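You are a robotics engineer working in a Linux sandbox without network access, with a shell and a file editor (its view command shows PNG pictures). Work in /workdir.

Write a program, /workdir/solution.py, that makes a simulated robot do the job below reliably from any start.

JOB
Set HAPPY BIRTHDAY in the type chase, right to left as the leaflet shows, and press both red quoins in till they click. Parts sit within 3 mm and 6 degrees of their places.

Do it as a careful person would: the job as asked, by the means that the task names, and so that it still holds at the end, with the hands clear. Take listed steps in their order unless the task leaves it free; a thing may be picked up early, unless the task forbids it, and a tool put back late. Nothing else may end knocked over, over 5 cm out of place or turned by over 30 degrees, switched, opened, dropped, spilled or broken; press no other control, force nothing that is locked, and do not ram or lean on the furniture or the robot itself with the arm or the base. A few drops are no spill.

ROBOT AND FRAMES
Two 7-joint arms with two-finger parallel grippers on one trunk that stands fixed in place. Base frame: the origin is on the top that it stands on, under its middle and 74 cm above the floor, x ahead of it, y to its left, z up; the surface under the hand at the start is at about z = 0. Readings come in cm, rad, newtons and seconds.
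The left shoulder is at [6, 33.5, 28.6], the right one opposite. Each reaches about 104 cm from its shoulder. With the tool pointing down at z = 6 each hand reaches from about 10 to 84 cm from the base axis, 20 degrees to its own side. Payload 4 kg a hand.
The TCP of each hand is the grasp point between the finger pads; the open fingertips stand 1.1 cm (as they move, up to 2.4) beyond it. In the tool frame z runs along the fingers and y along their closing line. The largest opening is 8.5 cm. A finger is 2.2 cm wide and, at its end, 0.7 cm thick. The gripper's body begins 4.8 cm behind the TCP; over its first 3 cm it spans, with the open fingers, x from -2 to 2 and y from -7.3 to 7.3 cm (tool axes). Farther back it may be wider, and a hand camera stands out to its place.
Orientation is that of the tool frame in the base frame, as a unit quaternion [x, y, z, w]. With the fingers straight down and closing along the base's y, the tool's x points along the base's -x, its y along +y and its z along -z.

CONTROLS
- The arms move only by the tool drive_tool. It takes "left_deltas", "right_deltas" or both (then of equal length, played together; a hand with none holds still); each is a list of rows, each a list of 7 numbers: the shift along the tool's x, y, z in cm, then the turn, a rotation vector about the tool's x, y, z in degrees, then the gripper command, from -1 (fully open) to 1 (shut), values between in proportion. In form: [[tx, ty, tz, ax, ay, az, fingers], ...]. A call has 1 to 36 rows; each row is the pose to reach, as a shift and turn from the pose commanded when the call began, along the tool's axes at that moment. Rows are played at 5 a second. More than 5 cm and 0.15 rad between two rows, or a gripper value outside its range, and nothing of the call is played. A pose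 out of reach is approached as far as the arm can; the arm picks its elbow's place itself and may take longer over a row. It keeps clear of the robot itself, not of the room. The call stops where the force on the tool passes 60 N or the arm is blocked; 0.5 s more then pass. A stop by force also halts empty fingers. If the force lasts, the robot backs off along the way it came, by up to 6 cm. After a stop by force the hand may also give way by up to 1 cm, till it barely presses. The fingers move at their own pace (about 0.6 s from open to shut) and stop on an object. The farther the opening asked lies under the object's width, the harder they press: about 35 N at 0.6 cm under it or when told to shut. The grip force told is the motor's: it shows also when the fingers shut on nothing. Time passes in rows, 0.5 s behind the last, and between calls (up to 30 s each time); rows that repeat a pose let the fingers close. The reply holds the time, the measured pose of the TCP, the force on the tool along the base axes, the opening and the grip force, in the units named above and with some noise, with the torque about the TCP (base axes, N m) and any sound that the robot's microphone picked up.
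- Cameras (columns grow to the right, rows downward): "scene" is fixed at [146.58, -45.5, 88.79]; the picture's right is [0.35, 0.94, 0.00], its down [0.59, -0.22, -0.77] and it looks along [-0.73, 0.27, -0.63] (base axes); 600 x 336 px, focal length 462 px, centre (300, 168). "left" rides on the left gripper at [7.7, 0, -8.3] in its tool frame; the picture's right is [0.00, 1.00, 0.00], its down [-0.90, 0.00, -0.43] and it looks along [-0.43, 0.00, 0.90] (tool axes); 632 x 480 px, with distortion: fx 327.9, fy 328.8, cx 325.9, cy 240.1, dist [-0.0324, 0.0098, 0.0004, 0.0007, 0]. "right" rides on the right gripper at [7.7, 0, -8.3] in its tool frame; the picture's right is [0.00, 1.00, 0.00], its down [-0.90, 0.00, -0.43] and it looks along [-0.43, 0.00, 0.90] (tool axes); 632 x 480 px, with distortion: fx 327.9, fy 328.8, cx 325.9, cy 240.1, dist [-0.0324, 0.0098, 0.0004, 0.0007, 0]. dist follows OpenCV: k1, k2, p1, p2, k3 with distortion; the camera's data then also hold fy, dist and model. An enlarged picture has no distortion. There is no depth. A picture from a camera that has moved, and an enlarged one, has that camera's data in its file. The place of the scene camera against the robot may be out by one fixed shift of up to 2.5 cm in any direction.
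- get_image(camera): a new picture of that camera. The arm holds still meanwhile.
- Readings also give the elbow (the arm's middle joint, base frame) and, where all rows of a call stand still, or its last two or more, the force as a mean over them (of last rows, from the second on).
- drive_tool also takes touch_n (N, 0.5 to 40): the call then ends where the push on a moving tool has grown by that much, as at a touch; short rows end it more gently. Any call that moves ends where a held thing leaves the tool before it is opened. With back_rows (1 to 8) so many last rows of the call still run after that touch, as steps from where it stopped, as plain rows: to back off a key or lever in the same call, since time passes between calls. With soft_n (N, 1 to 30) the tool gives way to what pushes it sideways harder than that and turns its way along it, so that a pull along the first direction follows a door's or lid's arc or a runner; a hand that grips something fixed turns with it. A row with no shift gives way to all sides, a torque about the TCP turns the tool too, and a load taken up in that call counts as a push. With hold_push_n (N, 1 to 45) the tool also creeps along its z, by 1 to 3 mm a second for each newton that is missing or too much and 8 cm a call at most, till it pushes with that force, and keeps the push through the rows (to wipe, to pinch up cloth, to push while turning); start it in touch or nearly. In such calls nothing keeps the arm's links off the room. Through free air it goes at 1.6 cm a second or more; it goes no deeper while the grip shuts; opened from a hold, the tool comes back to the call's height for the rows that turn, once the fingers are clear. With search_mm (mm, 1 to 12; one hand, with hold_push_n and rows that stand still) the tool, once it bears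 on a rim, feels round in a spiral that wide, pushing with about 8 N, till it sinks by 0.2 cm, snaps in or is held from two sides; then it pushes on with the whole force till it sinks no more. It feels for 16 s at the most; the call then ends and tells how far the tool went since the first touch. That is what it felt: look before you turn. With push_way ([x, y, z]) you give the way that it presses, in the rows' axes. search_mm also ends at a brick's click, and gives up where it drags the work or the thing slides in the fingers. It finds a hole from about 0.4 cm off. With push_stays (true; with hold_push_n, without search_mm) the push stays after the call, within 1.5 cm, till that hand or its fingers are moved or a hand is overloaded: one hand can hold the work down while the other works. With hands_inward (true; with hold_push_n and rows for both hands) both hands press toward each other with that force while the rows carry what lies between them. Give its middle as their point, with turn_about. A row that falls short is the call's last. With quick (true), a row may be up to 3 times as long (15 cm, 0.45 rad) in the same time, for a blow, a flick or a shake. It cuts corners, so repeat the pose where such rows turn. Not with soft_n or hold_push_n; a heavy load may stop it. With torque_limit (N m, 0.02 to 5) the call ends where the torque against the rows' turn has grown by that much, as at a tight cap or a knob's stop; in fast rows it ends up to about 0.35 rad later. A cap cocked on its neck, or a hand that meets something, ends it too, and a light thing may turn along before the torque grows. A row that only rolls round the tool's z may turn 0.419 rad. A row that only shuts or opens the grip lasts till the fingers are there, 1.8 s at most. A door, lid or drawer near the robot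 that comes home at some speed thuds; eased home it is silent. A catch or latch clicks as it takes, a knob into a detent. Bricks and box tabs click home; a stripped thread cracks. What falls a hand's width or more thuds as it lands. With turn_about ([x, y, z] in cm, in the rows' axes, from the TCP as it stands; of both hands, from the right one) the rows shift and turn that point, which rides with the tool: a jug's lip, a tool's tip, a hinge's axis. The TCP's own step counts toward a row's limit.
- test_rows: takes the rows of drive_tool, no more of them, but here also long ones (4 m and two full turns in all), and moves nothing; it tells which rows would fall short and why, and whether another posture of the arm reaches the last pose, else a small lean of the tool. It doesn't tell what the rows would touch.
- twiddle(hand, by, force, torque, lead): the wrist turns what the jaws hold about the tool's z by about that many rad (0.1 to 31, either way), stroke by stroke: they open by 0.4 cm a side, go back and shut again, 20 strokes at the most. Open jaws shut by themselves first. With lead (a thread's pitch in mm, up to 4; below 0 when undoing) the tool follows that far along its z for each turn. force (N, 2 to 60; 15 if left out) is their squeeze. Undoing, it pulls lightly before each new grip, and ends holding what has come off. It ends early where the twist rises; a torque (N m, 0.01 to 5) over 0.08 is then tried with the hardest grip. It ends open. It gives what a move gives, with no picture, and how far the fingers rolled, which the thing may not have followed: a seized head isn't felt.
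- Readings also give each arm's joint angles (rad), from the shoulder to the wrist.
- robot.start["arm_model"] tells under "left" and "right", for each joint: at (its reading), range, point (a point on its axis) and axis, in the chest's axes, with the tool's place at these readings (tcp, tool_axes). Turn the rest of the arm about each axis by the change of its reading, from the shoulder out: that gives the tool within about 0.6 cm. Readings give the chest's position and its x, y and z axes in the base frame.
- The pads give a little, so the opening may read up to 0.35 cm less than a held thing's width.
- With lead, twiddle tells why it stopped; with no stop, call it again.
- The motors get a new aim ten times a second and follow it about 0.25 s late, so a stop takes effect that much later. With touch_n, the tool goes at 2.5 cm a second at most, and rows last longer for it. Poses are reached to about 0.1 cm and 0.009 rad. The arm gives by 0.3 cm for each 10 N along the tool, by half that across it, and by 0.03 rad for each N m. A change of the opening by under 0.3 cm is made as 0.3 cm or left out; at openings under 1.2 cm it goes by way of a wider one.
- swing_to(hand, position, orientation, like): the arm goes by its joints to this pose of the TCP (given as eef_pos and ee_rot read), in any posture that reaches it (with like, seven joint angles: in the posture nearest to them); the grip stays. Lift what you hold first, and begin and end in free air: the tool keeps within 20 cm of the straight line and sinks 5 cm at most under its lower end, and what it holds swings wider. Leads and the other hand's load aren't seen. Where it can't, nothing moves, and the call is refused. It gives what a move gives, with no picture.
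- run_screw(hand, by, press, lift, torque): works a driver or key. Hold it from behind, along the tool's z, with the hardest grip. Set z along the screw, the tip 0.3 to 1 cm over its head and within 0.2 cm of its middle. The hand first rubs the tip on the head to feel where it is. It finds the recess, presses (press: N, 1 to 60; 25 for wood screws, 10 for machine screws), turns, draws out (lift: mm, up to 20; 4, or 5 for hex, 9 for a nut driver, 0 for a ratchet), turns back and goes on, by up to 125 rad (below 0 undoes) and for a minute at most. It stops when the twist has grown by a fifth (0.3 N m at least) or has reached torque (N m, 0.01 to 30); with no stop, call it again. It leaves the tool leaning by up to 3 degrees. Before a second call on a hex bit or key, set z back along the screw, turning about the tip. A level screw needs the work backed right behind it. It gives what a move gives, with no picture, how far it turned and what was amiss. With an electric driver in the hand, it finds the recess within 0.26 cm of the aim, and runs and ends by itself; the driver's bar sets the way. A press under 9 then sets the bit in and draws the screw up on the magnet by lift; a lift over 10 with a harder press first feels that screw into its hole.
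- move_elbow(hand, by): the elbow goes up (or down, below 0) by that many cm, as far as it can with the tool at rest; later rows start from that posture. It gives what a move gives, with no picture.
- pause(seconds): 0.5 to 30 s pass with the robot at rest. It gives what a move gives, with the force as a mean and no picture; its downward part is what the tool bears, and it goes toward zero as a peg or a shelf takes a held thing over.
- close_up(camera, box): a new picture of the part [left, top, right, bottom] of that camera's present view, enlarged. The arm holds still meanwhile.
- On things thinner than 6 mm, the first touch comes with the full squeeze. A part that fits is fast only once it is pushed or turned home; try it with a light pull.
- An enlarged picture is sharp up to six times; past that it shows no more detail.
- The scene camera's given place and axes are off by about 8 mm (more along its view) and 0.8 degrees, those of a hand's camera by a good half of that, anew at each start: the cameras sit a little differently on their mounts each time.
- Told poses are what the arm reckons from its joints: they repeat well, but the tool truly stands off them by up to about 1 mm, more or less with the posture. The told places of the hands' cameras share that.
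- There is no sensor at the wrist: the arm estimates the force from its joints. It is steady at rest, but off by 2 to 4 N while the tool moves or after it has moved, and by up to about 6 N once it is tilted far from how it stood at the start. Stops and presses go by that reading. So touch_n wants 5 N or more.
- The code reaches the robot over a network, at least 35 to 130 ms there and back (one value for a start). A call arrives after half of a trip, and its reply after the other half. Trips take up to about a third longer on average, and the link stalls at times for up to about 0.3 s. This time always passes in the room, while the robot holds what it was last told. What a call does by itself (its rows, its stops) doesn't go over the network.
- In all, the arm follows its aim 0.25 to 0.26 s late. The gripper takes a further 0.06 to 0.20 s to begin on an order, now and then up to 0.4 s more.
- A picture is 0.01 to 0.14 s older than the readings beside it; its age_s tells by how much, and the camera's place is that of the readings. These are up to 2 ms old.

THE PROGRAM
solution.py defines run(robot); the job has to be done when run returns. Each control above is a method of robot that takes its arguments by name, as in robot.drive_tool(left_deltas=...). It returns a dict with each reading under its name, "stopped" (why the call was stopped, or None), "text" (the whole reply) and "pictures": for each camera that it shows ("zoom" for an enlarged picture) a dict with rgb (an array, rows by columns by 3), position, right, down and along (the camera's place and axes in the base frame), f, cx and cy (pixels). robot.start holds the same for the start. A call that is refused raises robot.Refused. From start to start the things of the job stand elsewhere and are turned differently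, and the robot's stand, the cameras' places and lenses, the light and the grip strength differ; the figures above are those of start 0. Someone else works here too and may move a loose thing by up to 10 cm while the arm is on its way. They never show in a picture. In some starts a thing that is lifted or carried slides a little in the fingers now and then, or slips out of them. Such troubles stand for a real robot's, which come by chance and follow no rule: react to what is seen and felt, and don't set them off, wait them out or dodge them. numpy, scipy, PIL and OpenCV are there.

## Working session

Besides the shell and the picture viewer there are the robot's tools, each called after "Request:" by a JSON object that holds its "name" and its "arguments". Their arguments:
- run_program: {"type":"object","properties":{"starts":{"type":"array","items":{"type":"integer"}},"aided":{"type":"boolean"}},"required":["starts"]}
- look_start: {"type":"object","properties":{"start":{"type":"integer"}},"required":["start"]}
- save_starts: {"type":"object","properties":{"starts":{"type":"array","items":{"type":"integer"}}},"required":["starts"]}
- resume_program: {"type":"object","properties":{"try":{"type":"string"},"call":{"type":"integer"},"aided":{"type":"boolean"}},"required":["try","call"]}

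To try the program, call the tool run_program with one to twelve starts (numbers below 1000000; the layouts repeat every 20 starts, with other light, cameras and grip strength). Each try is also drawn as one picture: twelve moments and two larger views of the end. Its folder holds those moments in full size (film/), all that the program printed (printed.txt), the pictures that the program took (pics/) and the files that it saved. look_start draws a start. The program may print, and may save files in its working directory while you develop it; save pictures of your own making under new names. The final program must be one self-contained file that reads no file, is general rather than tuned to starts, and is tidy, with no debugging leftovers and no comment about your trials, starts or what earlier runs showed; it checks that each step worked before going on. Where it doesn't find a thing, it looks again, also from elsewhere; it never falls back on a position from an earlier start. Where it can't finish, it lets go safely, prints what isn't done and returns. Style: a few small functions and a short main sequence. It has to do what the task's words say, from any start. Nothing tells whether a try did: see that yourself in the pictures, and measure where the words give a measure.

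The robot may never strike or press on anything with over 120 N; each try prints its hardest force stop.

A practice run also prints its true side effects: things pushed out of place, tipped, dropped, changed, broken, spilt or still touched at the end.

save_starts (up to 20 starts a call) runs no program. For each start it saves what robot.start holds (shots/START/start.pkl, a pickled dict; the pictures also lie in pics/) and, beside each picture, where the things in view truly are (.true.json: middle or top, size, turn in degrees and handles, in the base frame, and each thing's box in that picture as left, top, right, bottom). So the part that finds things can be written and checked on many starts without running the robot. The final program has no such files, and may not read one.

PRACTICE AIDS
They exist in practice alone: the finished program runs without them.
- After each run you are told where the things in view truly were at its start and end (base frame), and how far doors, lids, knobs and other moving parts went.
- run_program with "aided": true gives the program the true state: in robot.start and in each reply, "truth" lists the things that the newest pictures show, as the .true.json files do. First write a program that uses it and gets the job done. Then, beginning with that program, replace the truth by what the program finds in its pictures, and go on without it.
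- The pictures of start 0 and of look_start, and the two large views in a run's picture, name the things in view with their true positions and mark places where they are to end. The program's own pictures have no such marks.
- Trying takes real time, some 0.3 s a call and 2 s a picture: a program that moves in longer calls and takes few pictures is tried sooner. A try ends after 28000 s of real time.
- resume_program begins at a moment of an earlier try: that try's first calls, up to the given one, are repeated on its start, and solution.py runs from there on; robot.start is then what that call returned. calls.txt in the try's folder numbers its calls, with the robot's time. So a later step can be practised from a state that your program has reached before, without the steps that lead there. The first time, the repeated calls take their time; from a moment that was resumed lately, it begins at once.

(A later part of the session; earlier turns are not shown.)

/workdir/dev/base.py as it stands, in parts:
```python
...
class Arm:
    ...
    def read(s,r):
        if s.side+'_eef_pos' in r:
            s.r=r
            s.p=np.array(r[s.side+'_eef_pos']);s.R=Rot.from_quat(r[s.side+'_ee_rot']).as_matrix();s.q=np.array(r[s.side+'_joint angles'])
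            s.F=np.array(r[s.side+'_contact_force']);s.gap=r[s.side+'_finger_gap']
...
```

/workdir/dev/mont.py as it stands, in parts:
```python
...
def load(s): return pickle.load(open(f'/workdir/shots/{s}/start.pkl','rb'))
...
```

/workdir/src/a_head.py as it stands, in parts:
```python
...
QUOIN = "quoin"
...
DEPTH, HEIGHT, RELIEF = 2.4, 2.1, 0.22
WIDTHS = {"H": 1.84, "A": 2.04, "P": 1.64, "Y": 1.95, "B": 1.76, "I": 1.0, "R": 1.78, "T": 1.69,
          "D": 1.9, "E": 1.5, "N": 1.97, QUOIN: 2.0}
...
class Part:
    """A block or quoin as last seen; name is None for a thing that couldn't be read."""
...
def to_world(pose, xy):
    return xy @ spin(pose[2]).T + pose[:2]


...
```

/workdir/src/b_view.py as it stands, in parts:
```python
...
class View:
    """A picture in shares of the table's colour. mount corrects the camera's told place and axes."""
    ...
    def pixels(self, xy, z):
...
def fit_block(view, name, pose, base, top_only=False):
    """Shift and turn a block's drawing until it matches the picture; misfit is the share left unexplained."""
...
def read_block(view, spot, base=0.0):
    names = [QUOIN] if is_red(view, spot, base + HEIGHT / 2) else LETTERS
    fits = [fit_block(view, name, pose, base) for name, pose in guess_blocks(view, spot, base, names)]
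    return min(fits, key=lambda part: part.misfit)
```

```bash
cd /workdir && cat dev/t_find.py dev/t_read.py dev/m.py; python3 - <<'E'
import json,glob
import numpy as np
for s in range(20):
    T={}
    for f in glob.glob(f'shots/{s}/pics/*.true.json'):
        for t in json.load(open(f))['things']:
            T[(t['name'],tuple(t['centre']))]=t
    out=[]
    for (n,c),t in sorted(T.items()):
        n=n.replace('wooden letter ','').replace(' block','')
        out.append(f"{n[:5]}({c[0]:.0f},{c[1]:.0f})")
    print(s,len(T),' '.join(out))
E
```

```text
import pickle,time,sys,json
exec(''.join(open('/workdir/src/'+f).read() for f in('a_head.py','b_view.py','c_find.py')))
np.set_printoptions(precision=3,suppress=True,linewidth=160)
L=pickle.load(open('/workdir/dev/chase0.pkl','rb'))
print(pickle.load(open('/workdir/dev/cal0.pkl','rb'))[:2])
for tag in('chase','chasez'):
    W=[View(l['pic'],np.zeros(6)) for l in L if l['tag']=='chase']
    V=[View(l['pic'],np.zeros(6),w.white) for l,w in zip([l for l in L if l['tag']==tag],W)]
    t=time.time();p=find_chase(V[:1]);print(p,time.time()-t)
    t=time.time();v=fit_chase(V,p,[9,9],np.zeros(6));print(v[:6],np.degrees(v[6:]),time.time()-t)
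    for x in V:
        t=time.time();q=fit_chase([x],v[:3]+[.5,-.4,.03],[9,9]);tr=trace_edges(x,q,*chase_edges([9,9]),.15);e=edge_errors(x,q,*tr)
        print(x.eye,q-v[:3],len(e),np.median(np.abs(e)).round(3),fit_chase([x],v[:3]+[.3,-.2,.01],[-6,-6])-v[:3],round(time.time()-t,2))
for s in range(20):
    d=pickle.load(open(f'/workdir/shots/{s}/start.pkl','rb'));V=[View(d['pictures'][n],np.zeros(6)) for n in('left','right')]
    T={}
    for n in('left','right','scene'):
        for t in json.load(open(f'/workdir/shots/{s}/pics/000_{n}.true.json'))['things']:T[tuple(t['centre'])]=t
    c=find_chase(V+[View(d['pictures']['scene'],np.zeros(6))]);lf=[t for t in T.values() if 'leaf' in t['name']]
    l=None if c is None else find_leaflet(map_layers(V,0)[0],c)
    print(s,c,l,lf and (lf[0]['centre'],round(np.radians(lf[0]['yaw']),2)),[len(warm_spots(v)) for v in V])
import pickle,time,sys
exec(open('/workdir/src/a_head.py').read()+open('/workdir/src/b_view.py').read())
np.set_printoptions(precision=3,suppress=True,linewidth=160)
m,w,g=pickle.load(open('/workdir/dev/cal0.pkl','rb'));m=m[:6]
L=pickle.load(open('/workdir/dev/blocks0.pkl','rb'))
T=[('H',53.6,-17.4,104),('A',60.6,-16,124),('P',64,5,53),('P',50.2,5.9,-25),('Y',77.7,8.6,82),('B',79.6,-13.1,-168),('I',35.6,-16.1,114),('R',92.4,-6.4,-128),('T',41.2,-23.3,-17),('H',57,10.3,-163),('D',17.3,-1,-176),('A',41.9,-3.1,-6),('Y',29.2,8.4,34),('E',72.3,-11.9,2),('N',26.3,-12.2,-1)]
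for k,(n,x,y,a) in enumerate(T):
    v=View(L[2*k]['pic'],m)
    for vv in(v,View(L[2*k+1]['pic'],m,v.white)):
        t=time.time();spot=np.array([x+.3,y-.2])
        F=sorted([fit_block(vv,nn,p,0) for nn,p in guess_blocks(vv,spot,0,LETTERS)],key=lambda p:p.misfit)
        p=F[0];print(n,p.name,p.pose[:2]-[x,y],round(np.degrees(wrap(p.pose[2]-np.radians(a))),1),[(f.name,round(f.misfit,3)) for f in F],round(float(vv.scale(spot))),round(time.time()-t,2))
import cv2,numpy as np,sys
# montage: m.py out cols scale files...
out,cols,sc=sys.argv[1],int(sys.argv[2]),float(sys.argv[3]);fs=sys.argv[4:]
ims=[]
for f in fs:
    im=cv2.imread(f); c=np.zeros((480,632,3),np.uint8); k=min(632/im.shape[1],480/im.shape[0]); im=cv2.resize(im,None,fx=k,fy=k); c[:im.shape[0],:im.shape[1]]=im[:480,:632]
    c=cv2.resize(c,None,fx=sc,fy=sc,interpolation=cv2.INTER_AREA if sc<1 else cv2.INTER_CUBIC)
    cv2.putText(c,f.split('/')[-1][:-4],(4,14),0,.5,(0,255,255),1);ims.append(c)
while len(ims)%cols: ims.append(np.zeros_like(ims[0]))
cv2.imwrite('/workdir/view/'+out+'.png',np.vstack([np.hstack(ims[i:i+cols]) for i in range(0,len(ims),cols)]))
0 16 red q(72,1) red q(78,-30) type (56,26) a(42,-3) a(61,-16) b(80,-13) d(17,-1) h(54,-17) h(57,10) i(36,-16) p(50,6) p(64,5) r(92,-6) t(41,-23) y(29,8) y(78,9)
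1 16 red q(55,-29) red q(73,-16) type (54,26) a(59,9) a(84,-1) b(80,-18) d(30,-3) h(52,7) h(67,-15) i(28,-18) p(27,8) p(28,17) r(83,6) t(38,2) y(35,-9) y(66,4)
2 16 red q(77,-14) red q(81,-5) type (62,24) a(46,-24) a(64,6) b(94,1) d(32,-11) h(41,-8) h(59,6) i(48,1) p(17,-14) p(64,-14) r(58,-26) t(46,-19) y(25,0) y(88,4)
3 16 red q(72,4) red q(76,7) type (47,18) a(42,2) a(75,-0) b(57,-24) d(57,3) h(58,-19) h(73,-24) i(30,-14) p(15,-13) p(41,-21) r(51,-16) t(65,4) y(40,-12) y(85,3)
4 16 red q(14,-16) red q(14,-29) type (60,-4) a(11,5) a(40,-28) b(35,-29) d(16,16) h(21,-37) h(44,-16) i(16,27) p(19,-14) p(34,28) r(9,-12) t(35,11) y(18,-10) y(23,12)
5 16 red q(23,-37) red q(28,-29) type (59,-6) a(30,25) a(42,-4) b(42,-19) d(26,12) h(23,19) h(35,-22) i(34,36) p(34,14) p(38,28) r(12,-18) t(28,32) y(16,-8) y(36,9)
6 16 red q(72,-28) red q(72,0) type (61,24) a(57,7) a(80,-6) b(56,-21) d(21,8) h(27,-7) h(87,4) i(37,-19) p(39,-4) p(67,2) r(69,-6) t(48,-18) y(37,4) y(51,2)
7 16 red q(69,-28) red q(72,-5) type (59,22) a(53,7) a(66,6) b(67,2) d(41,1) h(57,-26) h(87,-9) i(43,-7) p(19,-4) p(59,7) r(77,1) t(36,3) y(26,-7) y(81,-7)
8 16 red q(56,-16) red q(78,-6) type (59,23) a(20,1) a(73,0) b(78,-13) d(55,8) h(31,-2) h(60,5) i(47,-20) p(35,-12) p(45,7) r(90,-5) t(29,3) y(32,17) y(69,6)
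9 16 red q(64,-15) red q(80,-2) type (43,21) a(34,2) a(41,-18) b(72,2) d(35,-10) h(39,-9) h(88,-22) i(18,-14) p(52,-21) p(58,-23) r(86,-6) t(23,-0) y(33,-17) y(40,-0)
10 16 red q(70,6) red q(78,-7) type (63,21) a(32,-4) a(78,-28) b(68,-11) d(38,4) h(30,9) h(57,7) i(42,-23) p(22,-14) p(63,4) r(70,-1) t(54,-22) y(22,2) y(85,-6)
11 16 red q(18,-30) red q(36,-24) type (57,1) a(12,5) a(42,-30) b(31,-43) d(19,-1) h(14,-5) h(21,-12) i(36,29) p(22,13) p(39,22) r(32,-21) t(28,14) y(16,-24) y(25,35)
12 16 red q(59,-15) red q(84,-13) type (59,22) a(36,-10) a(47,2) b(63,-30) d(45,-26) h(42,-12) h(55,4) i(39,-3) p(23,-5) p(24,6) r(87,11) t(34,-20) y(31,-6) y(78,4)
13 16 red q(19,-24) red q(40,-19) type (61,-2) a(11,3) a(28,-22) b(30,-36) d(18,-17) h(29,10) h(33,24) i(39,18) p(9,15) p(13,-5) r(40,-25) t(27,34) y(37,7) y(44,-5)
14 16 red q(61,7) red q(62,-22) type (60,22) a(38,-4) a(72,-19) b(78,-12) d(70,-0) e(72,-12) h(42,3) h(62,-17) p(54,8) p(66,7) r(86,-8) t(50,-24) y(31,5) y(38,-14)
15 16 red q(73,1) red q(82,-20) type (51,23) a(22,13) a(86,-12) b(50,-14) d(56,3) h(47,-23) h(74,-4) i(55,-20) p(34,-0) p(50,7) r(68,7) t(32,-19) y(27,-1) y(76,14)
16 16 red q(10,-22) red q(28,-13) type (57,4) a(21,20) a(28,-21) d(19,13) e(23,-17) h(15,-31) h(40,-12) i(28,32) p(12,25) p(18,-8) r(28,-32) t(30,25) y(32,14) y(49,-24)
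17 16 red q(75,-22) red q(77,-15) type (48,23) a(31,-23) a(52,4) b(62,6) d(35,-12) h(48,-16) h(72,7) i(49,8) p(41,-4) p(57,9) r(87,-11) t(44,2) y(22,-16) y(77,-7)
18 16 red q(76,-4) red q(77,-9) type (56,21) a(29,-2) a(47,-24) b(83,-2) d(15,13) h(55,2) h(68,-14) i(22,-11) p(23,9) p(47,-18) r(70,-26) t(38,7) y(39,-8) y(87,3)
19 16 red q(39,2) red q(42,16) a(43,-3) a(66,26) b(40,7) d(74,18) e(38,12) h(28,-2) h(56,-3) i(62,-4) p(67,-10) p(79,4) r(33,-6) t(74,4) y(50,22) y(78,-8)
```

```bash
cd /workdir && ls view | head -80; ls runs/004_start0/pics | head -30; cat runs/015_start20/*.txt | tail -5; ls runs/015_start20
```

```text
a.png
b.png
scenes0.png
scenes1.png
000_left.json
000_left.png
000_right.json
000_right.png
000_scene.json
000_scene.png
002_right.json
002_right.png
004_right.json
004_right.png
005_zoom.json
005_zoom.png
008_right.json
008_right.png
009_zoom.json
009_zoom.png
011_right.json
011_right.png
012_zoom.json
012_zoom.png
015_right.json
015_right.png
016_zoom.json
016_zoom.png
018_right.json
018_right.png
[ 487  663.7   499]     drive r [48.27 -8.9   2.77] at [0.1  0.06 2.67] F [-15.7  -7.6  51.6] gap 0.0  
[ 488  664.8   500]   TEXT drive_tool ['stops so far: 1, the hardest at 60 N', 'stopped in row 1 (right hand): the force on the tool passed its limit at 60 N (the readings are from after the stop); the commanded pose is now the measured one']
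[ 488  664.8   500]     drive r [48.27 -8.9   2.52] at [0.12 0.03 2.98] F [-1.8 -0.9  2.2] gap 0.0  
Not done: the right arm was stopped: stopped in row 1 (right hand): the force on the tool passed its limit at 60 N (the readings are from after the stop); the commanded pose is now the measured one
[ 488  664.8   500] END
calls.txt
film
film.png
pics
printed.txt
solution.py
```

View /workdir/start0/pics/000_scene.png

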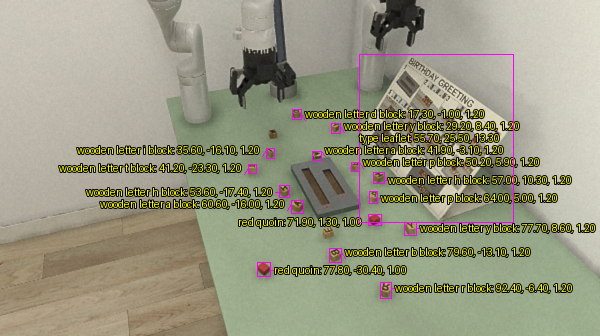

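```bash
cd /workdir && python3 dev/m.py a 4 0.5 $(ls runs/003_start8/pics/*.png | head -16) && ls runs/003_start8/pics/*.png | wc -l
```

```text
9
```

View /workdir/view/a.png

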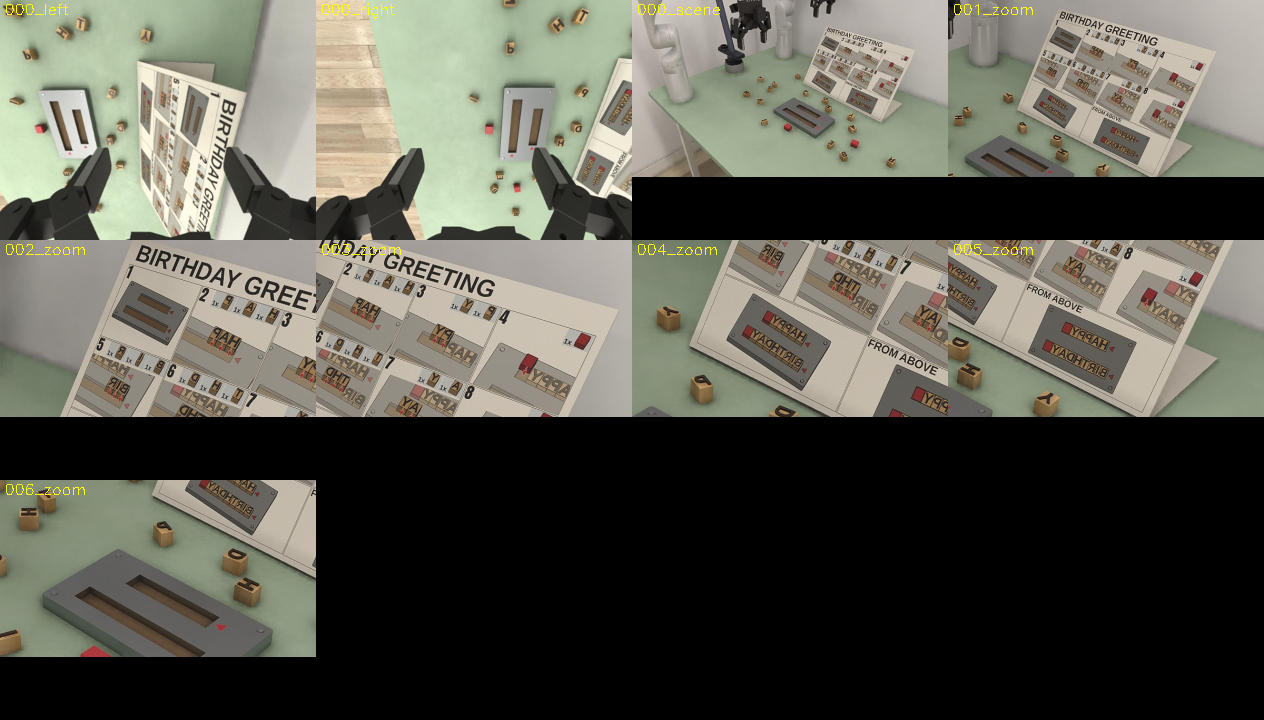

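```bash
cd /workdir && grep -il "left the\|slip\|leaves\|left " runs/*/printed.txt | head; grep -i -n "slip\|left the \|no longer\|thud" runs/*/printed.txt runs/*/calls.txt | cut -c1-300 | head -20; head -20 runs/015_start20/calls.txt
```

```text
runs/013_start20/printed.txt
runs/015_start20/printed.txt
1 1.2 s drive_tool
2 2.0 s drive_tool
3 5.7 s swing_to
4 5.8 s get_image
5 5.9 s close_up
6 6.2 s close_up
7 6.5 s close_up
8 6.8 s close_up
9 7.0 s close_up
10 7.3 s close_up
11 9.5 s swing_to
12 9.6 s get_image
13 9.8 s close_up
14 10.1 s close_up
15 10.3 s close_up
16 12.2 s swing_to
17 12.3 s get_image
18 12.4 s close_up
19 12.7 s close_up
20 13.0 s close_up
```

```bash
cd /workdir && for r in 006 007 008 009 010; do echo == $r; grep -n "gap 0\.\|gap 0 \|gap=0" runs/${r}_start0/printed.txt | head -5; done; tail -30 runs/009_start0/printed.txt | cut -c1-220
```

```text
== 006
== 007
== 008
2:4.6 go [ 47 -19   1] err [-0.03  0.02  1.39] [-0.115  0.    -0.115] F [-0.8  0.  -1.4] gap 0.0 26.2 q [-0.157  0.876 -0.757  1.881  0.878  0.759  2.033] stopped in row 6 (right hand): the force on the tool changed by as much as was asked; the commanded pose now lies on the row's line, as far along as the tool got []
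11:21.8 go [55 -6  3] err [ 0.03 -0.02  1.19] [ 0.115  0.115 -0.115] F [-1.2 -0.7 -1.6] gap 0.0 29.0 q [ 0.108  1.026 -0.778  1.395  0.77   1.035  2.101] stopped in row 6 (right hand): the force on the tool changed by as much as was asked; the commanded pose now lies on the row's line, as far along as the tool got []
14:28.1 go [55.   -3.17  2.  ] err [ 0.06 -0.02  1.19] [-0.115 -0.344 -0.115] F [ 0.4 -1.3 -0.1] gap 0.0 27.8 q [ 0.176  1.058 -0.756  1.34   0.771  1.04   2.075] stopped in row 6 (right hand): the force on the tool changed by as much as was asked; the commanded pose now lies on the row's line, as far along as the tool got []
26:53.7 go [55.   -3.09  5.6 ] err [ 0.04  0.   -0.01] [-0.115  0.229  0.229] F [ 0.7 -0.8 -1.5] gap 0.0 27.1 q [ 0.178  1.025 -0.763  1.316  0.73   1.089  2.11 ] None []
27:55.0 go [55.   -3.09  4.  ] err [0.06 0.02 1.52] [-0.115  0.229  0.229] F [ 1.  -1.1 -0.4] gap 0.0 25.3 q [ 0.18   1.026 -0.763  1.314  0.73   1.089  2.11 ] stopped in row 4 (right hand): the force on the tool changed by as much as was asked; the commanded pose now lies on the row's line, as far along as the tool got []
== 009
2:57.9 go [54.94 -3.1   4.6 ] err [0.11 0.03 0.89] [-0.    -0.115  0.114] F [-3.2 -2.5 13.3] gap 0.0 25.2 None
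4:58.6 go [55.05 -3.07  4.8 ] err [0.02 0.01 0.67] [-0.    -0.115 -0.   ] F [-5.4 -4.4 24. ] gap 0.0 24.9 None
6:59.4 go [55.07 -3.06  5.1 ] err [0.03 0.01 0.36] [0. 0. 0.] F [-7.6 -6.3 30.9] gap 0.0 24.7 None
8:60.1 go [55.1  -3.05  5.5 ] err [ 0.05  0.   -0.05] [-0.    -0.115 -0.   ] F [-7.3 -6.2 31. ] gap 0.0 24.6 None
10:60.9 go [55.15 -3.05  6.2 ] err [ 0.01 -0.01 -0.73] [0. 0. 0.] F [-2.5 -3.5 17.8] gap 0.0 24.3 None
== 010
66.4 go [55.   -3.05  5.6 ] err [-0.06  0.01 -0.05] [-0.458 -0.115 -0.344] F [ 0.5 -1.  -0.7] gap 0.0 26.5 None
67.7 go [55.   -3.05  4.  ] err [-0.01  0.02  1.51] [-0.344 -0.115  0.229] F [-0.3 -1.5 -0.1] gap 0.0 24.9 stopped in row 4 (right hand): the force on the tool changed by as muc
   dy 0.12 ["stopped in row 4 (right hand): the force on the tool changed by as much as was asked; the commanded pose now lies on the row's line, as far along as the tool got"]
68.4 go [55.   -3.05  6.2 ] err [0.   0.01 0.01] [0.229 0.    0.229] F [-0.9 -1.5 -1.6] gap 0.0 26.9 None
[]
70.1 go [55.   -3.01  5.6 ] err [ 0.02  0.07 -0.02] [-0.344 -0.229  0.115] F [-0.7 -0.8 -0.9] gap 0.0 26.2 None
71.5 go [55.   -3.01  4.  ] err [0.04 0.07 1.55] [-0.344 -0.115  0.115] F [-0.9 -1.1 -0.3] gap 0.0 26.8 stopped in row 4 (right hand): the force on the tool changed by as muc
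   dy 0.16 ["stopped in row 4 (right hand): the force on the tool changed by as much as was asked; the commanded pose now lies on the row's line, as far along as the tool got"]
72.2 go [55.   -3.01  6.2 ] err [-0.09 -0.01 -0.01] [0.229 0.229 0.115] F [-0.6  0.6 -1.1] gap 0.0 27.5 None
[]
73.9 go [55.   -3.21  5.6 ] err [0.07 0.05 0.02] [-0.115  0.115  0.344] F [-0.1 -0.8 -0.3] gap 0.0 26.7 None
75.3 go [55.   -3.21  4.  ] err [0.1  0.04 1.53] [-0.115  0.115  0.344] F [ 0.2 -1.1 -0.1] gap 0.0 27.0 stopped in row 4 (right hand): the force on the tool changed by as muc
   dy -0.04 ["stopped in row 4 (right hand): the force on the tool changed by as much as was asked; the commanded pose now lies on the row's line, as far along as the tool got"]
76.1 go [55.   -3.21  6.2 ] err [-0.04 -0.04  0.  ] [-0.115  0.    -0.115] F [ 1.4 -0.9 -1.2] gap 0.0 26.8 None
[]
77.8 go [55.   -3.25  5.6 ] err [ 0.05 -0.08  0.  ] [ 0.344 -0.115 -0.115] F [ 0.6  0.4 -0.9] gap 0.0 26.9 None
79.1 go [55.   -3.25  4.  ] err [ 0.07 -0.08  1.51] [ 0.344 -0.115 -0.115] F [ 0.2  0.  -0.2] gap 0.0 24.9 stopped in row 4 (right hand): the force on the tool changed by as muc
   dy -0.08 ["stopped in row 4 (right hand): the force on the tool changed by as much as was asked; the commanded pose now lies on the row's line, as far along as the tool got"]
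79.8 go [55.   -3.25  6.2 ] err [-0.08  0.   -0.02] [-0.115  0.115  0.344] F [ 0.8  0.1 -1.1] gap 0.0 26.7 None
[]
81.5 go [55.   -3.29  5.6 ] err [-0.03 -0.08  0.03] [-0.229  0.115 -0.115] F [ 1.4  0.3 -0.7] gap 0.0 26.8 None
82.9 go [55.   -3.29  4.  ] err [0.03 0.05 1.53] [-0.229  0.115 -0.115] F [ 0.8 -0.8  0.2] gap 0.0 24.2 stopped in row 4 (right hand): the force on the tool changed by as muc
   dy -0.12 ["stopped in row 4 (right hand): the force on the tool changed by as much as was asked; the commanded pose now lies on the row's line, as far along as the tool got"]
83.6 go [55.   -3.29  6.2 ] err [-0.06 -0.12 -0.02] [ 0.229 -0.573 -0.115] F [ 1.2 -0.6 -2.6] gap 0.0 27.6 None
[]
85.3 go [55.   -3.33  5.6 ] err [-0.05 -0.05  0.03] [-0.115 -0.229 -0.229] F [ 1.7 -0.8 -2.9] gap 0.0 26.8 None
86.7 go [55.   -3.33  4.  ] err [0.04 0.01 1.53] [-0.115 -0.229 -0.229] F [ 1.1 -0.7 -2.1] gap 0.0 24.9 stopped in row 4 (right hand): the force on the tool changed by as muc
   dy -0.16 ["stopped in row 4 (right hand): the force on the tool changed by as much as was asked; the commanded pose now lies on the row's line, as far along as the tool got"]
87.5 go [55.   -3.33  6.2 ] err [-0.05 -0.03  0.02] [0.115 0.229 0.344] F [ 0.9 -0.4 -2.6] gap 0.0 27.2 None
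[]
```

```bash
cd /workdir && cut -c1-260 runs/007_start0/printed.txt | tail -22; echo; cut -c1-200 runs/008_start0/printed.txt | sed -n 12,28p
```

```text
15.6 go [54.518 -5.    15.3  ] err [-0.048 -0.08  -0.06 ] [ 0.    -0.115  0.229] F [-0.5 -0.4 -2.1] gap 8.52 0.1 q [ 0.483  0.723 -0.07   1.312  0.052  1.107 -0.557] None []
16.6 go [52.317 -5.     8.3  ] err [0.003 0.05  0.03 ] [ 0.    -0.229  0.344] F [ 0.4 -0.5 -0.9] gap 8.52 0.0 q [ 0.506  0.775 -0.065  1.464  0.059  0.902 -0.583] None []
18.3 go [59.016 -5.    14.434] err [-0.016 -0.1    0.016] [ 0.299  0.036 -0.285] F [ 1.7  0.2 -2.3] gap 8.52 0.1 q [ 0.382  1.136 -0.115  0.531 -0.052  1.791 -0.456] None []
20.4 go [54.747 -4.447 15.3  ] err [0.073 0.027 0.01 ] [-0.062  0.15   0.078] F [ 0.5  0.9 -3. ] gap 8.52 0.1 q [ 0.583  0.737  0.105  1.281 -0.079  1.133 -1.257] None []
22.5 go [55.3   -4.218 15.3  ] err [-0.04  -0.022 -0.02 ] [-0.243  0.405 -0.162] F [-0.4 -1.5 -1.2] gap 8.52 0.1 q [ 0.686  0.759  0.305  1.258 -0.225  1.164 -1.943] None []
26.9 go [ 55 -10  16] err [-0.02  0.05 -0.05] [ 0.044 -0.106  0.178] F [ 0.3  0.4 -1.1] gap 8.52 0.2 q [ 0.279  0.696 -0.283  1.372  0.201  1.1    0.199] None []
31.3 go [ 55 -10  16] err [0.07 0.01 0.02] [ 0.    -0.115 -0.115] F [ 2.1  0.6 -1.2] gap 8.52 0.1 q [ 0.     0.84  -0.862  1.356  0.644  1.232  2.234] None []
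33.0 go [ 53.6 -17.4  14. ] err [-0.03  0.07 -0.07] [ 0.    -0.229 -0.344] F [ 1.   0.  -2.3] gap 8.52 0.0 q [-0.176  0.794 -0.873  1.546  0.656  1.11   2.29 ] None []
34.1 go [ 60.6 -16.   14. ] err [0.   0.06 0.01] [0.115 0.229 0.344] F [ 0.1 -0.1 -0.8] gap 8.52 0.0 q [-0.091  0.922 -0.84   1.244  0.67   1.257  2.402] None []
36.5 go [64.  2. 14.] err [ 0.04 -0.24  0.02] [0.115 0.    0.229] F [-0.4  0.  -2.3] gap 8.52 0.0 q [ 0.346  1.143 -0.78   0.646  0.695  1.511  2.363] None []
38.8 go [50.2  2.  14. ] err [ 0.    0.19 -0.02] [ 0.    -0.115 -0.229] F [-0.8  0.6 -2. ] gap 8.52 0.0 q [ 0.272  0.902 -0.833  1.285  0.665  1.23   2.014] None []
40.9 go [68.  2. 14.] err [-0.06  0.09 -0.07] [ 0.    -0.115 -0.229] F [ 0.5 -0.5 -0.8] gap 8.52 0.1 q [ 0.452  1.286 -0.738  0.223  0.709  1.686  2.534] None []
42.5 go [ 68.  -13.1  14. ] err [ 0.04 -0.06  0.13] [ 0.115 -0.229  0.115] F [-0.8  0.8 -4.3] gap 8.52 0.1 q [ 0.051  1.08  -0.815  0.833  0.705  1.435  2.519] None []
44.8 go [ 38.6 -16.1  14. ] err [ 0.03 -0.08  0.2 ] [-0.458 -0.115  0.   ] F [ 0.5 -0.8 -2.4] gap 8.52 0.1 q [-0.202  0.569 -0.972  1.99   0.609  0.909  2.047] None []
47.8 go [68.  -6.4 14. ] err [ 0.01  0.03 -0.17] [0.326 0.409 0.158] F [-0.2  0.3 -2.4] gap 8.52 0.1 q [ 0.131  0.97  -0.754  1.119  0.84   1.103  2.234] None []
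50.8 go [ 41.2 -23.3  14. ] err [-0.05  0.06 -0.03] [0.    0.    0.115] F [ 1.4  0.  -0.9] gap 8.52 0.0 q [-0.424  0.574 -0.986  2.002  0.616  0.899  2.248] None []
53.8 go [57.  2. 14.] err [ 0.12 -0.11 -0.04] [0.    0.    0.115] F [ 0.4  1.9 -1.7] gap 8.52 0.0 q [ 0.286  1.007 -0.803  1.019  0.674  1.349  2.176] None []
56.6 go [20.3 -1.  14. ] err [-0.04  0.1   0.06] [ 0.    -0.115  0.115] F [ 1.3  0.6 -1.5] gap 8.52 0.0 q [ 0.473  0.517 -0.934  2.044  0.559  0.853  1.415] None []
58.5 go [41.9 -3.1 14. ] err [ 0.08 -0.15 -0.07] [ 0.     0.344 -0.344] F [-2.  -0.8 -1.4] gap 8.52 0.1 q [ 0.157  0.735 -0.878  1.663  0.63   1.054  1.901] None []
60.5 go [32.2  2.  14. ] err [-0.09  0.15 -0.03] [-0.229 -0.115  0.   ] F [-0.2  0.3 -0.7] gap 8.52 0.0 q [ 0.374  0.677 -0.876  1.765  0.613  1.     1.653] None []
63.2 go [ 68.  -11.9  14. ] err [-0.02 -0.03 -0.1 ] [0.115 0.229 0.115] F [-0.2  0.9 -2.2] gap 8.52 0.1 q [ 0.084  1.091 -0.791  0.801  0.686  1.447  2.519] None []
65.9 go [ 29.5 -12.   14. ] err [-0.05  0.02 -0.13] [ 0.115 -0.458 -0.115] F [ 0.4  1.5 -0.1] gap 8.52 0.0 q [-0.021  0.459 -0.995  2.157  0.557  0.796  1.81 ] None []

   touch 0 [55.04 -6.01  4.19] [-1.  -0.4 -2.1]
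F0 [ 1.6 -0.8 -0.5]
28.1 go [55.   -3.17  2.  ] err [ 0.06 -0.02  1.19] [-0.115 -0.344 -0.115] F [ 0.4 -1.3 -0.1] gap 0.0 27.8 q [ 0.176  1.058 -0.756  1.34   0.771  1.04   2.075] stopped in row 6 (right hand): the force
   touch 0 [55.08 -3.17  3.19] [ 0.8 -0.8 -0.9]
33.1 go [ 53.6 -17.4   9. ] err [ 0.08 -0.02  0.08] [-0.051 -0.251  0.129] F [2.3 0.2 0.2] gap 4.56 0.0 q [ 0.009  0.756 -0.506  1.604  0.445  0.895  1.136] None []
34.9 go [ 53.6 -17.4   3.6] err [-0.03  0.    0.11] [-0.432  0.192  0.129] F [ 1.1 -0.4  0.8] gap 4.56 0.1 q [ 0.038  0.845 -0.459  1.634  0.492  0.789  1.098] None []
36.5 go [ 53.6 -17.4   3.6] err [-0.02 -0.07  0.04] [ 0.412 -0.031  0.22 ] F [1.8 0.2 2.1] gap 2.4 34.4 q [ 0.026  0.841 -0.464  1.646  0.49   0.77   1.105] None []
38.2 go [ 53.6 -17.4   9. ] err [-0.03  0.07 -0.12] [-0.02   0.161 -0.353] F [-0.1 -0.7 -2.1] gap 2.4 34.2 q [ 0.01   0.761 -0.504  1.6    0.442  0.899  1.131] None []
42.8 go [55.   -3.17  5.6 ] err [-0.01 -0.04 -0.01] [ 0.229 -0.115  0.   ] F [ 0.6 -0.8 -2.1] gap 2.4 34.8 q [ 0.171  1.021 -0.768  1.332  0.737  1.075  2.1  ] None []
45.1 go [55.   -3.17  4.  ] err [0.02 0.02 0.45] [-0.344  0.    -0.115] F [-0.7 -0.9 -0.6] gap 2.4 34.9 q [ 0.182  1.038 -0.756  1.326  0.745  1.068  2.093] stopped in row 8 (right hand): the force on
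   dy 0 []
48.4 go [55.   -3.13  5.6 ] err [-0.01  0.   -0.04] [0.344 0.344 0.344] F [ 0.3 -2.1 -1. ] gap 2.4 34.9 q [ 0.169  1.026 -0.77   1.321  0.73   1.084  2.114] None []
50.8 go [55.   -3.13  4.  ] err [ 0.03 -0.01  0.45] [-0.458 -0.115 -0.115] F [-0.1 -2.3  0.3] gap 2.4 35.0 q [ 0.183  1.037 -0.75   1.326  0.744  1.066  2.091] stopped in row 8 (right hand): the force
   dy 0.04 []
53.7 go [55.   -3.09  5.6 ] err [ 0.04  0.   -0.01] [-0.115  0.229  0.229] F [ 0.7 -0.8 -1.5] gap 0.0 27.1 q [ 0.178  1.025 -0.763  1.316  0.73   1.089  2.11 ] None []
55.0 go [55.   -3.09  4.  ] err [0.06 0.02 1.52] [-0.115  0.229  0.229] F [ 1.  -1.1 -0.4] gap 0.0 25.3 q [ 0.18   1.026 -0.763  1.314  0.73   1.089  2.11 ] stopped in row 4 (right hand): the force on
   dy 0.08 []
```

```bash
cd /workdir && sed -n '/^\[ 42[0-9]/,/^\[ 440/p' runs/015_start20/printed.txt | grep -v read_block | cut -c1-200 | tail -32; wc -l runs/015_start20/calls.txt; awk '$2>600 && $2<621' runs/015_start20/calls.txt; ls runs/015_start20/pics | tail -12
```

```text
[ 420  593.4   428]     drive r [ 71.81 -27.63   6.36] at [-0.01  0.04 -0.02] F [-0.2  0.5  0.3] gap 2.39  
[ 421  595.5   430]     drive r [ 71.81 -27.63   3.26] at [0.02 0.01 0.18] F [-2.2  0.1  1.5] gap 2.39  t6
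[ 422  596.7   431]     drive r [ 71.81 -27.63   3.26] at [-0.   -0.    0.05] F [-2.   0.4 -1.7] gap 3.75  
[ 423  597.9   431]     drive r [ 71.81 -27.63   8.16] at [-0.03 -0.02  0.02] F [-1.4  0.5 -1.6] gap 3.75  
[ 423  597.9   431] > approach  quoin [48.22 -8.88 -0.  ]
[ 424  599.7   432]     swing r [ 71.89 -27.78   8.33] err [ 0.    0.02 -0.03] q [ 0.08  1.05  0.01  0.86 -0.01  1.23 -1.18] gap 3.75 F [ 0.2 -0.8 -0.9]
[ 425  600.6   432]     drive r [ 71.89 -27.78   8.33] at [-0.01  0.06  0.08] F [-0.2 -0.8 -0.7] gap 4.6  
[ 427  600.6   433] < approach (G(right tw180 ln0 sh0.25 pl1.1 direct) quoin[ 72.13 -28.06 -63.28]b0.0m0.06) 
[ 428  601.9   433]     drive r [ 71.89 -27.78   8.33] at [-0.02  0.06  0.06] F [-0.1 -0.8 -0.7] gap 3.47  
[ 429  602.9   434]     drive r [ 72.02 -27.83   5.53] at [ 0.02 -0.05 -0.01] F [-0.2 -0.4 -0.4] gap 3.47  
[ 430  604.6   435]     drive r [ 72.02 -27.83   3.53] at [-0.04 -0.03  0.01] F [-1.5  0.1  0.5] gap 3.47  t7
[ 431  605.8   435]     drive r [ 72.02 -27.83   3.53] at [-0.03 -0.03  0.03] F [-1.   0.1  0.8] gap 2.39  
[ 432  607.0   436]     drive r [ 72.02 -27.83   8.33] at [-0.03  0.05  0.  ] F [ 0.2 -0.1  0. ] gap 2.39  
[ 432  607.0   436] > set_part  G(right tw180 ln0 sh0.25 pl1.1 direct) 1 quoin -6.88
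[ 433  609.9   439]     swing r [47.97 -8.88  9.13] err [-0.04  0.08  0.06] q [ 0.51  0.66 -0.02  1.68  0.02  0.81 -0.53] gap 2.39 F [ 0.3 -0.6 -1.1]
[ 434  609.9   439] < measure_chase None [55.13 -6.09] 0.02
[ 435  610.9   440]     drive r [47.24 -8.9   6.83] at [-0.02 -0.01 -0.01] F [-0.4 -0.4  0.2] gap 2.39  
[ 436  613.4   442]     drive r [47.24 -8.9   4.73] at [0.03 0.04 0.63] F [-1.  -0.3  0.5] gap 2.39 TOUCH t6
[ 437  614.2   442]     drive r [47.27 -8.86  5.51] at [-0.02 -0.02 -0.04] F [-0.2 -1.8 -0.3] gap 2.39  
[ 438  614.9   443]     drive r [47.25 -8.88  5.62] at [ 0.02  0.03 -0.05] F [-0.6 -0.7 -0.6] gap 2.39  
[ 439  618.3   446]     drive r [48.6  -8.88  5.62] at [-0.28  0.03 -0.06] F [-4.9  0.1  1.2] gap 2.39  t6
[ 439  618.3   446] < close_up_to_line -6.56 nominal -6.88
[ 440  619.1   447]     drive r [48.26 -8.9   5.83] at [-0.08  0.01 -0.01] F [-2.6  0.4 -0.1] gap 2.39  
488 runs/015_start20/calls.txt
425 600.6 s drive_tool
426 600.7 s get_image
427 600.9 s test_rows
428 601.9 s drive_tool
429 602.9 s drive_tool
430 604.6 s drive_tool
431 605.8 s drive_tool
432 607.0 s drive_tool
433 609.9 s swing_to
434 609.9 s get_image
435 610.9 s drive_tool
436 613.4 s drive_tool
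437 614.2 s drive_tool
438 614.9 s drive_tool
439 618.3 s drive_tool
440 619.1 s drive_tool
441 619.9 s drive_tool
443_right.json
443_right.png
451_right.json
451_right.png
454_right.json
454_right.png
469_right.json
469_right.png
477_right.json
477_right.png
517_right.json
517_right.png
```

```bash
cd /workdir && cat > dev/lib.py <<'E'
import pickle,time,sys,json,glob
exec(''.join(open('/workdir/src/'+f).read() for f in('a_head.py','b_view.py','c_find.py')))
np.set_printoptions(precision=3,suppress=True,linewidth=160)
def load(path):
    j=json.load(open(path+'.json')); rgb=cv2.imread(path+'.png')[...,::-1].copy()
    return j,rgb
E
python3 - <<'E'
import json,glob
for f in sorted(glob.glob('/workdir/runs/015_start20/pics/4[4-7]*.json'))[-6:]:
    print(f,str(json.load(open(f)))[:420])
for t in json.load(open('/workdir/shots/0/pics/000_scene.true.json'))['things']:
    if 'quoin' in t['name']: print(t)
E
```

```text
/workdir/runs/015_start20/pics/443_right.json {'position': [57.75, -8.95, 17.36], 'right': [0.0027, -1.0, -0.0029], 'down': [-0.903, -0.0036, 0.4299], 'along': [-0.4299, 0.0015, -0.903], 'f': 327.9, 'cx': 325.9, 'cy': 240.1, 'fy': 328.8, 'dist': [-0.0324, 0.0098, 0.0004, 0.0007, 0], 'model': 'radial', 'age_s': 0.019}
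/workdir/runs/015_start20/pics/451_right.json {'position': [57.8, -8.92, 17.52], 'right': [0.0043, -1.0, -0.0015], 'down': [-0.9042, -0.0045, 0.4271], 'along': [-0.4271, -0.0005, -0.9042], 'f': 327.9, 'cx': 325.9, 'cy': 240.1, 'fy': 328.8, 'dist': [-0.0324, 0.0098, 0.0004, 0.0007, 0], 'model': 'radial', 'age_s': 0.046}
/workdir/runs/015_start20/pics/454_right.json {'position': [80.32, -34.95, 18.04], 'right': [-0.8892, -0.4577, -0.0022], 'down': [-0.4502, 0.8738, 0.1838], 'along': [-0.0822, 0.1644, -0.9829], 'f': 327.9, 'cx': 325.9, 'cy': 240.1, 'fy': 328.8, 'dist': [-0.0324, 0.0098, 0.0004, 0.0007, 0], 'model': 'radial', 'age_s': 0.027}
/workdir/runs/015_start20/pics/469_right.json {'position': [75.45, -34.71, 16.6], 'right': [-0.8928, -0.4506, -0.0004], 'down': [-0.407, 0.806, 0.4299], 'along': [-0.1934, 0.3839, -0.9029], 'f': 327.9, 'cx': 325.9, 'cy': 240.1, 'fy': 328.8, 'dist': [-0.0324, 0.0098, 0.0004, 0.0007, 0], 'model': 'radial', 'age_s': 0.03}
/workdir/runs/015_start20/pics/477_right.json {'position': [55.79, -8.89, 17.35], 'right': [-0.0009, -1.0, -0.0016], 'down': [-0.9018, 0.0001, 0.432], 'along': [-0.432, 0.0017, -0.9018], 'f': 327.9, 'cx': 325.9, 'cy': 240.1, 'fy': 328.8, 'dist': [-0.0324, 0.0098, 0.0004, 0.0007, 0], 'model': 'radial', 'age_s': 0.048}
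{'name': 'red quoin', 'centre': [71.9, 1.3, 1.0], 'size': [2.0, 2.4, 2.0], 'yaw': -169.0, 'tilt': 0, 'foot_top_z': [0.0, 2.1], 'box': [368, 214, 381, 225]}
{'name': 'red quoin', 'centre': [77.8, -30.4, 1.0], 'size': [2.0, 2.4, 2.0], 'yaw': -63.0, 'tilt': 0, 'foot_top_z': [0.0, 2.1], 'box': [257, 262, 270, 276]}
```

```bash
cd /workdir && cat > dev/lib.py <<'E'
import pickle,time,sys,json,glob
exec(''.join(open('/workdir/src/'+f).read() for f in('a_head.py','b_view.py','c_find.py')))
np.set_printoptions(precision=3,suppress=True,linewidth=160)
def load(path):
    j=json.load(open(path+'.json')); j={k:(np.array(v) if isinstance(v,list) else v) for k,v in j.items()}
    j['rgb']=cv2.imread(path+'.png')[...,::-1].copy()
    return j
def overlay(view,part,k=8,half=45,size=None):
    w,d,h=size or (WIDTHS[part.name],DEPTH,HEIGHT)
    c=view.pixels(part.pose[:2],part.base+1).astype(int)
    im=cv2.copyMakeBorder(view.picture['rgb'][...,::-1],half,half,half,half,0)[c[1]:c[1]+2*half,c[0]:c[0]+2*half]
    im=cv2.resize(im,None,fx=k,fy=k,interpolation=cv2.INTER_CUBIC)
    cs=to_world(part.pose,np.array([[-1,-1],[1,-1],[1,1],[-1,1]])*[w/2,d/2])
    P=[(view.pixels(cs,part.base+z)-c+half)*k for z in(0,h)]
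    for p in P:
        for q in p: cv2.circle(im,tuple(np.int32(q)),3,(255,255,0),-1)
    cv2.polylines(im,[np.int32(P[1])],True,(255,255,0),1)
    return im
E
python3 - <<'E'
exec(open('/workdir/dev/lib.py').read())
m=np.r_[-0.12,0.64,-0.54,np.radians([-0.9,-0.18,0.42])]
v=View(load('/workdir/runs/015_start20/pics/469_right'),m)
p=read_block(v,np.array([72.1,-28.]));print(p)
a=overlay(v,p)
v2=View(load('/workdir/runs/015_start20/pics/477_right'),m)
p2=Part(QUOIN,np.r_[48.22,-8.88,0],5.6+0.06)
b=overlay(v2,p2,k=5,half=72)
print(fit_block(v2,QUOIN,p2.pose,p2.base))
cv2.imwrite('/workdir/view/a.png',np.hstack([a,b]))
E
```

```text
Part(name='quoin', pose=array([ 72.133, -28.058,   2.041]), base=0.0, misfit=np.float64(0.05628367607615351))
Part(name='quoin', pose=array([47.905, -8.856, -0.008]), base=5.659999999999999, misfit=np.float64(0.14237354382492004))
```

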